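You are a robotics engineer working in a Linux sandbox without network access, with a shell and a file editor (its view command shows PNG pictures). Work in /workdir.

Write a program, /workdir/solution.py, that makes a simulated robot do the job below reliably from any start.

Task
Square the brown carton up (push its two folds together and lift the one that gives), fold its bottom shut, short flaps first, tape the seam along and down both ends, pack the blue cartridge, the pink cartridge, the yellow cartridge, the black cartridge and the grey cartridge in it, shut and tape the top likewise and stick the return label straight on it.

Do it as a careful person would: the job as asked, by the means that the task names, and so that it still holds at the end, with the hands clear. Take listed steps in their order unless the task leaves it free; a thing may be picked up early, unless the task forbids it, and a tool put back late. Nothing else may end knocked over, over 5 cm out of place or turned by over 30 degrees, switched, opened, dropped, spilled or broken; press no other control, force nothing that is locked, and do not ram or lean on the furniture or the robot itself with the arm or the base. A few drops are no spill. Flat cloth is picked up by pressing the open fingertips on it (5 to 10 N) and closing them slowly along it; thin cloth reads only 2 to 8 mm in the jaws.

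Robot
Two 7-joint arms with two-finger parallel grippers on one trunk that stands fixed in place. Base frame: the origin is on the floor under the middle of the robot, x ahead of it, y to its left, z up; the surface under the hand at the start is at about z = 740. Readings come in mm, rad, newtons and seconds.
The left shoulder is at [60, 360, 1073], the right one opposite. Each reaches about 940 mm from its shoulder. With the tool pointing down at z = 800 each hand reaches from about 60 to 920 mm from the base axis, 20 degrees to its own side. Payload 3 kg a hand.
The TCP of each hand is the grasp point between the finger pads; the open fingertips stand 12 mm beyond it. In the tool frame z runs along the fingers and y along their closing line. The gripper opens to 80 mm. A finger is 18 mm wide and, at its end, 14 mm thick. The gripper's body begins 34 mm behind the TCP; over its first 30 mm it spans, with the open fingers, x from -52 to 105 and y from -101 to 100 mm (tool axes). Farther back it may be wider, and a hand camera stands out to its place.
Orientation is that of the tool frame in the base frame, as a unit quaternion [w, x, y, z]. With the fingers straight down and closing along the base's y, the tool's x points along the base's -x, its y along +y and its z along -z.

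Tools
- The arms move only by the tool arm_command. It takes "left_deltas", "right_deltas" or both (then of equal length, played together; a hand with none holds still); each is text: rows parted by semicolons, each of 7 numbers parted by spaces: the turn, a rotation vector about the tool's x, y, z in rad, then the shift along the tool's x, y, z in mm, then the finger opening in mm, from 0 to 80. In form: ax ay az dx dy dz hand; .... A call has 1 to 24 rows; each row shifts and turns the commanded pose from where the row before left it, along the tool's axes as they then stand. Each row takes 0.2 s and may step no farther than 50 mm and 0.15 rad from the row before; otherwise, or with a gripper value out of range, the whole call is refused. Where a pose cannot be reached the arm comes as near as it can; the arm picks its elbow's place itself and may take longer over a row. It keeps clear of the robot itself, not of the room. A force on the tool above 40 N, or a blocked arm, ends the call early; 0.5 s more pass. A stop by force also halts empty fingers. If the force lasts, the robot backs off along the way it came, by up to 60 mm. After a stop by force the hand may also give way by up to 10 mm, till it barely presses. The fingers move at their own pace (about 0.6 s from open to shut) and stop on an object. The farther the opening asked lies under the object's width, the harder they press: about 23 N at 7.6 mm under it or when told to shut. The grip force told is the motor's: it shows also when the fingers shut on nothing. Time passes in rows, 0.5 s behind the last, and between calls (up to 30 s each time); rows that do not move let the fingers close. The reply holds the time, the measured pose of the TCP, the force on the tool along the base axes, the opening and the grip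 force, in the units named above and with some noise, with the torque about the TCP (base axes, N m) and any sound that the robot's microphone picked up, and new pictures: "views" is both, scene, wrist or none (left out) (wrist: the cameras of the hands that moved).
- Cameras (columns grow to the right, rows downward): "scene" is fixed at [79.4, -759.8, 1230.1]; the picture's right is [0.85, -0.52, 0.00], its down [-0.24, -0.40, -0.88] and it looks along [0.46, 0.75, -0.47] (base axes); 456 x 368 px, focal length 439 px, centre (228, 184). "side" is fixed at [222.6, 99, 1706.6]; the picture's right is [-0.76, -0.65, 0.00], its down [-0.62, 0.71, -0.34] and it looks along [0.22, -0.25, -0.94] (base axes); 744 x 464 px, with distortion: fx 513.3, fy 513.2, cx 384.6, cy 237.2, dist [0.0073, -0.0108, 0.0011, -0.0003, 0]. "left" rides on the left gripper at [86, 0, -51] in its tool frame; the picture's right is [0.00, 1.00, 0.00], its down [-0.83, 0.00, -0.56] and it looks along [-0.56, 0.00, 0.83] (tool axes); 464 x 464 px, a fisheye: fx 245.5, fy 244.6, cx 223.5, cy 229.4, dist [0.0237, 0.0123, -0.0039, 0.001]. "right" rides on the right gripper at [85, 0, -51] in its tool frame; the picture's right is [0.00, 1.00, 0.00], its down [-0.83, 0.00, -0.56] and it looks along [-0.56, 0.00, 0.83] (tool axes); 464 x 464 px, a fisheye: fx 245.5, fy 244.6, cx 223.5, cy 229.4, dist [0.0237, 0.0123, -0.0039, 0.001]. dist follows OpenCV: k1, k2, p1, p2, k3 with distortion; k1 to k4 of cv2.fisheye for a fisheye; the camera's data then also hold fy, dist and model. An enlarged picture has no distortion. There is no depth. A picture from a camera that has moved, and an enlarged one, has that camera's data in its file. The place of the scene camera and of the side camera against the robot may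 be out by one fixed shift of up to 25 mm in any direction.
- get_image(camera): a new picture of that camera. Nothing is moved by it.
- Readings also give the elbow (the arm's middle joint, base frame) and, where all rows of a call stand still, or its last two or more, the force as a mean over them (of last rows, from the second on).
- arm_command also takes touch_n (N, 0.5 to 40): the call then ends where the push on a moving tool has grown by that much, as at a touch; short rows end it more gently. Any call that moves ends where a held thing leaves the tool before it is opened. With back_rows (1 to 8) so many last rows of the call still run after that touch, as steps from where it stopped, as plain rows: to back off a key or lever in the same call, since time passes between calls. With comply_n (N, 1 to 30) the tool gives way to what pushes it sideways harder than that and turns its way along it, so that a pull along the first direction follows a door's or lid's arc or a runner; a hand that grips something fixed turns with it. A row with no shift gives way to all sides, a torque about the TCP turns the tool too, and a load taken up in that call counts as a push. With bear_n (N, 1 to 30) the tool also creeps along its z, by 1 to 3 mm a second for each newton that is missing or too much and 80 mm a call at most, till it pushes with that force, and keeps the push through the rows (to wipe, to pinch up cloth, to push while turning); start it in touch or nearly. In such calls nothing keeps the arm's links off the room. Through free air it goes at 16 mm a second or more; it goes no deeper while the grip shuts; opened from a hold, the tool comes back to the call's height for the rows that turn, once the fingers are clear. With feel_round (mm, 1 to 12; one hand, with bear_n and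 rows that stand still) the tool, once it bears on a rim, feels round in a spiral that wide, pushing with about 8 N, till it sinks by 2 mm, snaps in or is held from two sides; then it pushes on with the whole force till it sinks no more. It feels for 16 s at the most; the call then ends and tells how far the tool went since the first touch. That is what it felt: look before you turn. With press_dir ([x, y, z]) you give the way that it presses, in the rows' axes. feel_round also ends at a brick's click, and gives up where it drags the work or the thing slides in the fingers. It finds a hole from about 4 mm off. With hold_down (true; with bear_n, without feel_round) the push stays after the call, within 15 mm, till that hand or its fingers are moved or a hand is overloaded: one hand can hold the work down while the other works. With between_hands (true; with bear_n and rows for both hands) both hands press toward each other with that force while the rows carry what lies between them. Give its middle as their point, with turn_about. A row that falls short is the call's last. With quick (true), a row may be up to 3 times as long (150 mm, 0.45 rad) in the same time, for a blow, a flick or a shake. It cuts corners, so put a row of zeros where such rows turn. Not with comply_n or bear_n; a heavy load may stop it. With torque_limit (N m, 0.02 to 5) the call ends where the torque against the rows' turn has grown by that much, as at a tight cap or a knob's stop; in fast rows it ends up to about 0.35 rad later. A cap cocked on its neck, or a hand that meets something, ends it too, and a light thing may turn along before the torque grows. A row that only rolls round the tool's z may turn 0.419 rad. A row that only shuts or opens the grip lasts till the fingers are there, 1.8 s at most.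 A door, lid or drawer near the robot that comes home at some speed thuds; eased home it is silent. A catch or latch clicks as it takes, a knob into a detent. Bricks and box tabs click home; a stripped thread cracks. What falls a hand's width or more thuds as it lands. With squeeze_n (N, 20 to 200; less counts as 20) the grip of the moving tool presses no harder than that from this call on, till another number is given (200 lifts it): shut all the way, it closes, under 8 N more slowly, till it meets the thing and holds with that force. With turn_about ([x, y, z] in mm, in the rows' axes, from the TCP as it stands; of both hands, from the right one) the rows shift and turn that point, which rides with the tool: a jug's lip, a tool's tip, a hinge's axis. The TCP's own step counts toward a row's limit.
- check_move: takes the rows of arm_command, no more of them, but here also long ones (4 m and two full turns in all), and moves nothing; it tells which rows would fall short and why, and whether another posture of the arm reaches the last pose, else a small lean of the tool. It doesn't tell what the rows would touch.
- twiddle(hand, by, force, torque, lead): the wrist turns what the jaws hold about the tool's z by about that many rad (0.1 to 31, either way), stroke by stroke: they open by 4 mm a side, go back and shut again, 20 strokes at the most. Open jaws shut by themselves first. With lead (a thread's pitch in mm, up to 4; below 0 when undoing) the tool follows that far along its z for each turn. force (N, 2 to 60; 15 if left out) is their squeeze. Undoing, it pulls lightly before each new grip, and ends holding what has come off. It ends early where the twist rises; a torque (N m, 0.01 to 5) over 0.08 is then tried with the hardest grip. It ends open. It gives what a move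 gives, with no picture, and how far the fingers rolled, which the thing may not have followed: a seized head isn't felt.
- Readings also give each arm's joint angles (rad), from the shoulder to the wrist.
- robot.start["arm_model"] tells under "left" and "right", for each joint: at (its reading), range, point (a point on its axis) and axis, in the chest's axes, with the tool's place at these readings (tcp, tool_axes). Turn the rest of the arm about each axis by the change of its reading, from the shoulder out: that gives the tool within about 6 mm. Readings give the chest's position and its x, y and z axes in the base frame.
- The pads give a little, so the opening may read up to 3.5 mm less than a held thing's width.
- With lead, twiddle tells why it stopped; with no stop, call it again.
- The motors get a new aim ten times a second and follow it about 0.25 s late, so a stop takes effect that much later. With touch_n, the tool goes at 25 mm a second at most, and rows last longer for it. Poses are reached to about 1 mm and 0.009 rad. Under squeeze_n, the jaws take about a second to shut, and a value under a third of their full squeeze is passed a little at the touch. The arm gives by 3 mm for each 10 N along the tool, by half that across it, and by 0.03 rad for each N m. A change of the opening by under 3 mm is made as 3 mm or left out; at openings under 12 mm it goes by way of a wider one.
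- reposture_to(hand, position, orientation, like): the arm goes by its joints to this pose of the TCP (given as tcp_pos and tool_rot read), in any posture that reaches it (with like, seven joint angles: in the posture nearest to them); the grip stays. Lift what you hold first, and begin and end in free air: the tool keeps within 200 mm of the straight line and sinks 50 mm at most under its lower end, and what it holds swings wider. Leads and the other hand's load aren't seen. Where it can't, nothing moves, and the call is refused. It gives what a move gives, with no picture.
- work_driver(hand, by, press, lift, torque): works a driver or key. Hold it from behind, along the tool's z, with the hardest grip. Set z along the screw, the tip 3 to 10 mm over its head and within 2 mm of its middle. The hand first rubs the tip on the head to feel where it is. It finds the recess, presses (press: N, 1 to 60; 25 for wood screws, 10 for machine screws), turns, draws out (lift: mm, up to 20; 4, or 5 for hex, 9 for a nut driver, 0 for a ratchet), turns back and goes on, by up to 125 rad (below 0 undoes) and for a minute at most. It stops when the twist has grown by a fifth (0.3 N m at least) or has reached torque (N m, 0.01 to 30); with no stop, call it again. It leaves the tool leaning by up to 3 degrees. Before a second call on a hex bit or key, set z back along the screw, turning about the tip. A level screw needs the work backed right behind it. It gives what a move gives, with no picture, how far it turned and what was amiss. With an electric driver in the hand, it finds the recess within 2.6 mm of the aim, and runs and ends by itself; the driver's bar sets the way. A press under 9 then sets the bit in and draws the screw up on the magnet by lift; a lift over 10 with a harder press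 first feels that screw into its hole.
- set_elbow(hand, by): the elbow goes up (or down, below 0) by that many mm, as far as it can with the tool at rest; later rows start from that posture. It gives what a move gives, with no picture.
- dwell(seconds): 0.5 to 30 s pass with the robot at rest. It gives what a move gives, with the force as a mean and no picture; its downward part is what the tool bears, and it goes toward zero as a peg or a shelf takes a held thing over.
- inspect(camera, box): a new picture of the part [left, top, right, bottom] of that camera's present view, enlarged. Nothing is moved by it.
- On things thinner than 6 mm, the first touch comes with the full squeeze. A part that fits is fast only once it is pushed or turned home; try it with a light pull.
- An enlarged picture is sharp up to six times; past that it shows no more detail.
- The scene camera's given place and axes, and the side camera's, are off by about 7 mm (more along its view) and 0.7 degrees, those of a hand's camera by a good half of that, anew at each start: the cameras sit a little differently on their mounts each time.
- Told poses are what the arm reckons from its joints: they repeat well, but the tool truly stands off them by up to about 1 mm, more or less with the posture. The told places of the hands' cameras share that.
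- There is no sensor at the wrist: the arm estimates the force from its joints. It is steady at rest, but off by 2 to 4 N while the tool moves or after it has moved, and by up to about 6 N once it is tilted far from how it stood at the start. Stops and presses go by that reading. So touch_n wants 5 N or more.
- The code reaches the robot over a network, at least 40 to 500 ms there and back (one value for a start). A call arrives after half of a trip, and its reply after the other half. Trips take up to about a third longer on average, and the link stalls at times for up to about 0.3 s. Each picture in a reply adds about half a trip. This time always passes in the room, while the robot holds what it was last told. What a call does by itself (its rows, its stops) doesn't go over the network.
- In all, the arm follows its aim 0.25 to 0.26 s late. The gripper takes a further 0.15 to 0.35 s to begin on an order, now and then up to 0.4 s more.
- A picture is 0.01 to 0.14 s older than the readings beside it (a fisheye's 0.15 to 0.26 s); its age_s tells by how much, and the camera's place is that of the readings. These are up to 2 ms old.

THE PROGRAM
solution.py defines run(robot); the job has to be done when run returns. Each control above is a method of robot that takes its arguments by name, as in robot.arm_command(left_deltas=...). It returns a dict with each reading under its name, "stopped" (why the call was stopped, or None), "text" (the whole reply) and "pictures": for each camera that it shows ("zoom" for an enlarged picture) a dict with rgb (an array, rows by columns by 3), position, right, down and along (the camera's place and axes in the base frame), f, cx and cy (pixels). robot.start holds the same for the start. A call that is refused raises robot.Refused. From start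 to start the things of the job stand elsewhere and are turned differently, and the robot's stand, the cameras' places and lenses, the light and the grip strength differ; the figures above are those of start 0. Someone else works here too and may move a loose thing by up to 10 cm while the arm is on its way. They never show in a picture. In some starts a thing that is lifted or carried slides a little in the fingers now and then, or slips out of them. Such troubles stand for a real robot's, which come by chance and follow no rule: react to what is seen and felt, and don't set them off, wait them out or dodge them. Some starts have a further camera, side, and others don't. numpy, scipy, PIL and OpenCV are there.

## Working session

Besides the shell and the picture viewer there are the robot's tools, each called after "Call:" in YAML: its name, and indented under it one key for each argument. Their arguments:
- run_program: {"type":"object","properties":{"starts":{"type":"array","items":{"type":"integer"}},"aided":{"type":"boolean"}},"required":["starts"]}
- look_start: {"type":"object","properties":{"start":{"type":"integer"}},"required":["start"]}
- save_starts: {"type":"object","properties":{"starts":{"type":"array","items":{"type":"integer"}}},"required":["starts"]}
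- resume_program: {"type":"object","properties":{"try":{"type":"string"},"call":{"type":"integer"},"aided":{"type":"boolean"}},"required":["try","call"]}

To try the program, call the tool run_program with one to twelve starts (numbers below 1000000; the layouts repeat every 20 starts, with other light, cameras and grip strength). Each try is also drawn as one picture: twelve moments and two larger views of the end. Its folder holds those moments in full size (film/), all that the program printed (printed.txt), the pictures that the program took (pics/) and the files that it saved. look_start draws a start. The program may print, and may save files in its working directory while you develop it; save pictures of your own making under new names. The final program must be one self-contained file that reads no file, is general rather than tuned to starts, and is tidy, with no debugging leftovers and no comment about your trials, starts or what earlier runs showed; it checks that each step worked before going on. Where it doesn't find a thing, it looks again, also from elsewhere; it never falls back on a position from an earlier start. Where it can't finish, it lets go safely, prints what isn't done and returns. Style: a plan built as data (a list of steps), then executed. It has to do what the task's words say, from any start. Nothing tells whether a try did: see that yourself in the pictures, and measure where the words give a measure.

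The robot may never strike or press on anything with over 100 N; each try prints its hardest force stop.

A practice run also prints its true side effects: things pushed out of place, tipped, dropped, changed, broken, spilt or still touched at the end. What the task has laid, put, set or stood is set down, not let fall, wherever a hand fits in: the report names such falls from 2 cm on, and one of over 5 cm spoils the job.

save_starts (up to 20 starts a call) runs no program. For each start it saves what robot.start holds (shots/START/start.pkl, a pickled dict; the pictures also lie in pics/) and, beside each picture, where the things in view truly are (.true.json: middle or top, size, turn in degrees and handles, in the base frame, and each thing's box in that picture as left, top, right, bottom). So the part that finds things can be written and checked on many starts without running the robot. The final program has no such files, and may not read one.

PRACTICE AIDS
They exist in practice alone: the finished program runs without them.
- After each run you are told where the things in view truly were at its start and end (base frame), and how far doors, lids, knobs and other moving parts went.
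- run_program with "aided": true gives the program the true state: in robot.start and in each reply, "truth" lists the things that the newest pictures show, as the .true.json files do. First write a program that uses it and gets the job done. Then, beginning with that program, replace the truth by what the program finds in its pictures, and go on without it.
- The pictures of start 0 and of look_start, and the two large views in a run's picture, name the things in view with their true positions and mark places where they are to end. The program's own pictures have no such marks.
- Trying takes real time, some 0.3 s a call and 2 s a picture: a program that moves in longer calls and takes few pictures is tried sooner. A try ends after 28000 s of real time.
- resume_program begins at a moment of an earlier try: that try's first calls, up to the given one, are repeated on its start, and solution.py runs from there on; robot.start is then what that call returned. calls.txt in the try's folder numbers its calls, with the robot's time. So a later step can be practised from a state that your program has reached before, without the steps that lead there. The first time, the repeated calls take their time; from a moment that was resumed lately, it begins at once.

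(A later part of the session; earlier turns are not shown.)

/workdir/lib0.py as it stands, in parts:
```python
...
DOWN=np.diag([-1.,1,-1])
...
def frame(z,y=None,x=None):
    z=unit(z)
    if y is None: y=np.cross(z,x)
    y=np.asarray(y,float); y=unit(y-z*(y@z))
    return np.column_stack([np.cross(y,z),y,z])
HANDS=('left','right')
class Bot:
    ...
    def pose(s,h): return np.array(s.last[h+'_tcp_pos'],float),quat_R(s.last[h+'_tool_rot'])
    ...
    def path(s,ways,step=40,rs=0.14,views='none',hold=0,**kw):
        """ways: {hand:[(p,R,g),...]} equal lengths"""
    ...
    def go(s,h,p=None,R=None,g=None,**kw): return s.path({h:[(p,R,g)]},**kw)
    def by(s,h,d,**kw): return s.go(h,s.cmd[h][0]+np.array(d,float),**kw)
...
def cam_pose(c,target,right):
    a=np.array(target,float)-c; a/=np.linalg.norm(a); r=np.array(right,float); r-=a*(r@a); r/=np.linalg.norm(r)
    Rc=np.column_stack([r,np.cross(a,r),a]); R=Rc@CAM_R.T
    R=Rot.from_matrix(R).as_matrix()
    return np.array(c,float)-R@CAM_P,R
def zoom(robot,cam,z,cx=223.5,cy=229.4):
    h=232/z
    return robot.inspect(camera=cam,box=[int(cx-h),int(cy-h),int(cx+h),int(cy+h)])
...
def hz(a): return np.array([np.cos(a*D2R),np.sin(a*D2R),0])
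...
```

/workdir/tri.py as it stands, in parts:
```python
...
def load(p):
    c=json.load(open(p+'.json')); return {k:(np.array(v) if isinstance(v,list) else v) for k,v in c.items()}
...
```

View /workdir/v/m.png

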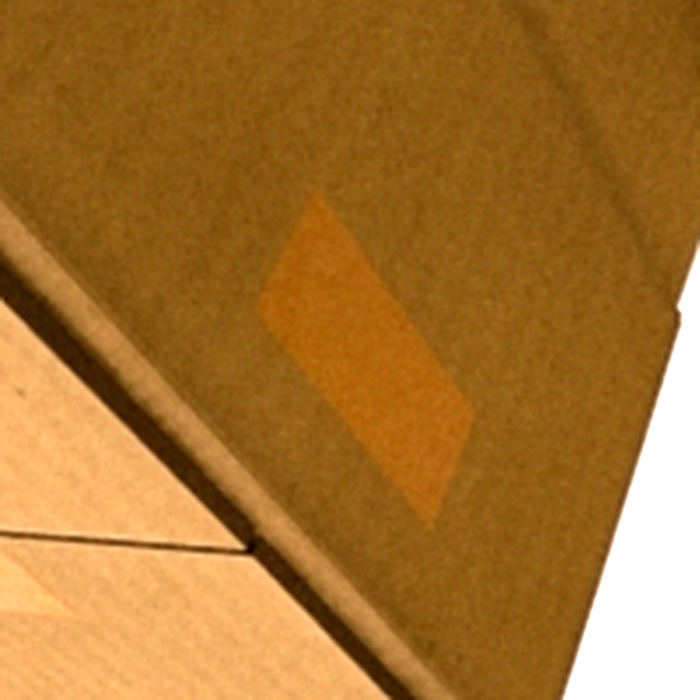

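```bash
cd /workdir
cat > t.py <<'E'
import json,glob,pickle,numpy as np
for s in range(20):
    th={}
    for f in glob.glob(f'shots/{s}/pics/*.true.json'):
        j=json.load(open(f)); j=j if isinstance(j,list) else j.get('things',j)
        for t in j: th[t['name']]=t
    st=pickle.load(open(f'shots/{s}/start.pkl','rb'))
    o=[]
    for n in ('brown carton','green tape gun','carton leaflet','cartridge tray','return label','blue cartridge','grey cartridge'):
        t=th.get(n); o.append('%s %s %s'%(n.split()[-1][:4] if 'cartridge'!=n.split()[-1] else n[:4],[round(v) for v in t.get('centre',t.get('middle'))],round(t.get('yaw',t.get('turn',0)))) if t else '')
    print(s,' '.join(o),list(st['pictures'])[3:],np.round(st['left_tcp_pos']).astype(int).tolist(),np.round(st['right_tcp_pos']).astype(int).tolist(),st['chest position'])
E
python3 t.py
```

```text
0 cart [444, -182, 742] -102    labe [496, 255, 815] -115 blue [345, 84, 764] -92 grey [568, 69, 764] -96 ['side'] [625, 298, 1047] [542, -215, 1067] [0.1, 0.1, 1073.0]
1 cart [486, -236, 742] -95  leaf [809, -245, 873] -81  labe [462, 137, 815] -78 blue [367, -19, 764] -90 grey [590, -29, 764] -94 ['side'] [615, 199, 1026] [603, -317, 1083] [-0.0, 0.1, 1073.0]
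2 cart [537, -194, 742] -105    labe [484, 176, 815] -82 blue [393, 29, 764] -92 grey [616, 14, 764] -96 ['side'] [540, 167, 997] [482, -196, 985] [0.0, -0.0, 1073.0]
3 cart [650, -215, 742] -105   tray [676, 44, 747] -92 labe [646, 187, 815] -84 blue [564, 48, 764] -90 grey [788, 40, 764] -94 ['side'] [571, 221, 1038] [475, -199, 1028] [0.2, -0.1, 1073.0]
4 cart [569, -168, 742] -92    labe [536, 235, 815] -96 blue [461, 77, 764] -91 grey [684, 67, 764] -95 ['side'] [571, 216, 1063] [591, -183, 1055] [-0.1, 0.1, 1073.1]
5 cart [534, -313, 742] -93   tray [506, -68, 747] -89 labe [452, 94, 815] -101 blue [394, -69, 764] -87 grey [618, -66, 764] -91 ['side'] [483, 42, 1014] [489, -409, 1024] [0.1, 0.0, 1073.2]
6 cart [520, -194, 742] -80   tray [559, 14, 747] -95 labe [557, 213, 815] -114 blue [448, 23, 764] -93 grey [671, 5, 764] -97 ['side'] [516, 172, 1000] [611, -232, 1019] [0.1, 0.1, 1072.9]
7 cart [558, -221, 742] -83   tray [569, 10, 747] -94 labe [565, 171, 815] -87 blue [457, 18, 764] -92 grey [681, 3, 764] -96 ['side'] [546, 133, 988] [466, -289, 1025] [-0.0, -0.0, 1073.0]
8 cart [465, -238, 742] -118  leaf [759, -382, 873] -99  labe [408, 146, 815] -94 blue [440, -8, 764] -87 grey [664, -3, 764] -91 ['side'] [596, 208, 1068] [527, -352, 1003] [0.1, -0.0, 1072.9]
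9 cart [512, -173, 742] -76    labe [482, 180, 815] -81 blue [439, 30, 764] -87 grey [663, 35, 764] -91 ['side'] [636, 175, 1016] [533, -203, 984] [0.2, -0.2, 1072.9]
10 cart [413, -208, 742] -76  leaf [794, -246, 873] -89  labe [404, 202, 815] -100 blue [320, 30, 764] -93 grey [543, 12, 764] -97 ['side'] [614, 238, 1050] [569, -236, 1024] [0.0, -0.0, 1073.0]
11 cart [449, -223, 742] -69    labe [458, 146, 815] -95 blue [376, -25, 764] -85 grey [599, -15, 764] -89 ['side'] [615, 159, 995] [527, -330, 1021] [-0.0, -0.0, 1073.1]
12 cart [436, -182, 742] -87    labe [470, 183, 815] -79 blue [389, 5, 764] -86 grey [613, 15, 764] -90 ['side'] [532, 206, 1067] [515, -274, 994] [-0.1, 0.1, 1073.0]
13 cart [446, -76, 742] -75    labe [417, 284, 815] -84 blue [353, 143, 764] -93 grey [576, 125, 764] -97 ['side'] [497, 388, 1085] [494, -144, 1005] [0.0, -0.1, 1073.0]
14 cart [538, -163, 742] -88    labe [570, 178, 815] -71 blue [462, 34, 764] -87 grey [686, 37, 764] -91 ['side'] [590, 296, 1071] [490, -175, 988] [-0.0, 0.2, 1073.0]
15 cart [461, -229, 742] -107  leaf [809, -299, 873] -105  labe [408, 129, 815] -82 blue [343, -17, 764] -88 grey [567, -17, 764] -92 ['side'] [632, 111, 1026] [582, -301, 979] [0.0, -0.0, 1073.1]
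16 cart [679, -208, 742] -97   tray [660, 33, 747] -96 labe [620, 195, 815] -99 blue [549, 44, 764] -94 grey [772, 22, 764] -98 ['side'] [475, 212, 999] [492, -178, 993] [-0.1, -0.1, 1072.9]
17 cart [551, -167, 742] -103    labe [532, 188, 815] -90 blue [482, 30, 764] -83 grey [705, 50, 764] -87 ['side'] [514, 234, 1061] [518, -254, 1071] [-0.1, 0.1, 1073.1]
18 cart [514, -165, 742] -112  leaf [842, -234, 873] -103 tray [458, 46, 747] 88 labe [513, 210, 815] -74 blue [570, 42, 764] 90 grey [346, 50, 764] 86 ['side'] [543, 204, 999] [602, -236, 1016] [0.1, -0.1, 1073.0]
19 cart [475, -150, 742] -109  leaf [801, -193, 873] -95 tray [456, 76, 747] -94 labe [422, 231, 815] -95 blue [345, 84, 764] -92 grey [568, 68, 764] -96 ['side'] [528, 305, 988] [649, -194, 1038] [-0.1, -0.1, 1073.0]
```

```bash
cd /workdir; cat > exp26.py <<'E'
import pickle
def run(robot):
    b=Bot(robot); b.verbose=False; log=[('start',robot.start['pictures'])]; th={}
    def note(name,r):
        log.append((name,r['pictures'],{h:b.pose(h) for h in HANDS}))
        for t in r.get('truth',[]): th[t['name']]=t
    note('s',robot.start)
    T={'right':np.array([600,-300,740.]),'left':np.array([600,100,740.])}
    for k,(yaw,back,up) in enumerate(((0,280,500),(50,280,450),(0,20,480),(-50,280,450))):
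        w={h:[cam_pose(T[h]-back*hz(yaw)+up*Z,T[h],-hz(yaw+90)*-1)+(80,)] for h in HANDS}
        note('v%d'%k,b.path(w,views='wrist',hold=1,step=50,rs=.15))
    b.path({h:[(T[h]+[-150,0,400],DOWN,80)] for h in HANDS},step=50,rs=.15)
    b.by('right',[0,-200,0]); note('g0',robot.get_image(camera='right')); note('g1',zoom(robot,'right',2.2,cy=170))
    g=th.get('green tape gun'); l=th.get('return label'); c=th.get('yellow cartridge')
    if g:
        a=hz(g['yaw']); P=np.array(g['centre'])-30*a-17*np.cross(Z,a); P[2]=930
        P2=np.array(c['centre']); P2[2]=930
        note('g2',b.path({'right':[(P,frame(-Z,x=-a),80)],'left':[(P2-[60,0,0],DOWN,80)]},views='wrist',hold=1))
    P=np.array(l['centre']); a=hz(l['yaw']+90); P=P-60*a; P[2]=930
    note('l',b.go('left',P,frame(-Z,x=-a),views='wrist',hold=1))
    pickle.dump((log,th),open('survey.pkl','wb'))
    print({n:(t['centre'],t['yaw']) for n,t in th.items() if n in('green tape gun','carton leaflet')})
E
cat lib0.py exp26.py > solution.py; python3 - <<'E'
import pickle,json,glob
f=glob.glob('/workdir/shots/1/pics/*right.true.json')[0]; j=json.load(open(f)); print(type(j)); print(json.dumps(j)[:900])
import sys; sys.path.insert(0,'/workdir')
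from lib0 import *
print(cam_pose(np.array([320,-300,1240.]),[600,-300,740],hz(90)))
print(cam_pose(np.array([580,-300,1220.]),[600,-300,740],hz(90)))
E
```

```text
<class 'dict'>
{"time_s": 0.0, "things": [{"name": "brown carton", "centre": [486.0, -236.0, 742.0], "size": [220.0, 101.0, 4.0], "yaw": -95.0, "tilt": 0, "foot_top_z": [740.0, 743.0]}, {"name": "blue cartridge", "centre": [367.0, -19.0, 764.0], "size": [88.0, 24.0, 40.0], "yaw": -90.0, "tilt": 0, "foot_top_z": [744.0, 784.0], "box": [375, -6, 452, 47]}, {"name": "brown carton inside", "top": [442.0, -232.0, 818.0], "size": [208.0, 138.0], "yaw": -95.0}, {"name": "pink cartridge", "centre": [422.0, -22.0, 764.0], "size": [88.0, 24.0, 40.0], "yaw": -95.0, "tilt": 0, "foot_top_z": [744.0, 784.0], "box": [375, 26, 444, 75]}, {"name": "yellow cartridge", "centre": [478.0, -24.0, 764.0], "size": [88.0, 24.0, 40.0], "yaw": -91.0, "tilt": 0, "foot_top_z": [744.0, 784.0], "box": [374, 64, 436, 101]}, {"name": "black cartridge", "centre": [535.0, -26.0, 764.0], "size": [88.0, 24.0, 40.0], "yaw": -89.0, "tilt": 
(array([ 400.2, -300. , 1181.8]), array([[-1. ,  0. , -0.1],
       [ 0. ,  1. , -0. ],
       [ 0.1, -0. , -1. ]]))
(array([ 625.2, -300. , 1131.8]), array([[-0.8,  0. , -0.5],
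       [ 0. ,  1. ,  0. ],
       [ 0.5, -0. , -0.8]]))
```

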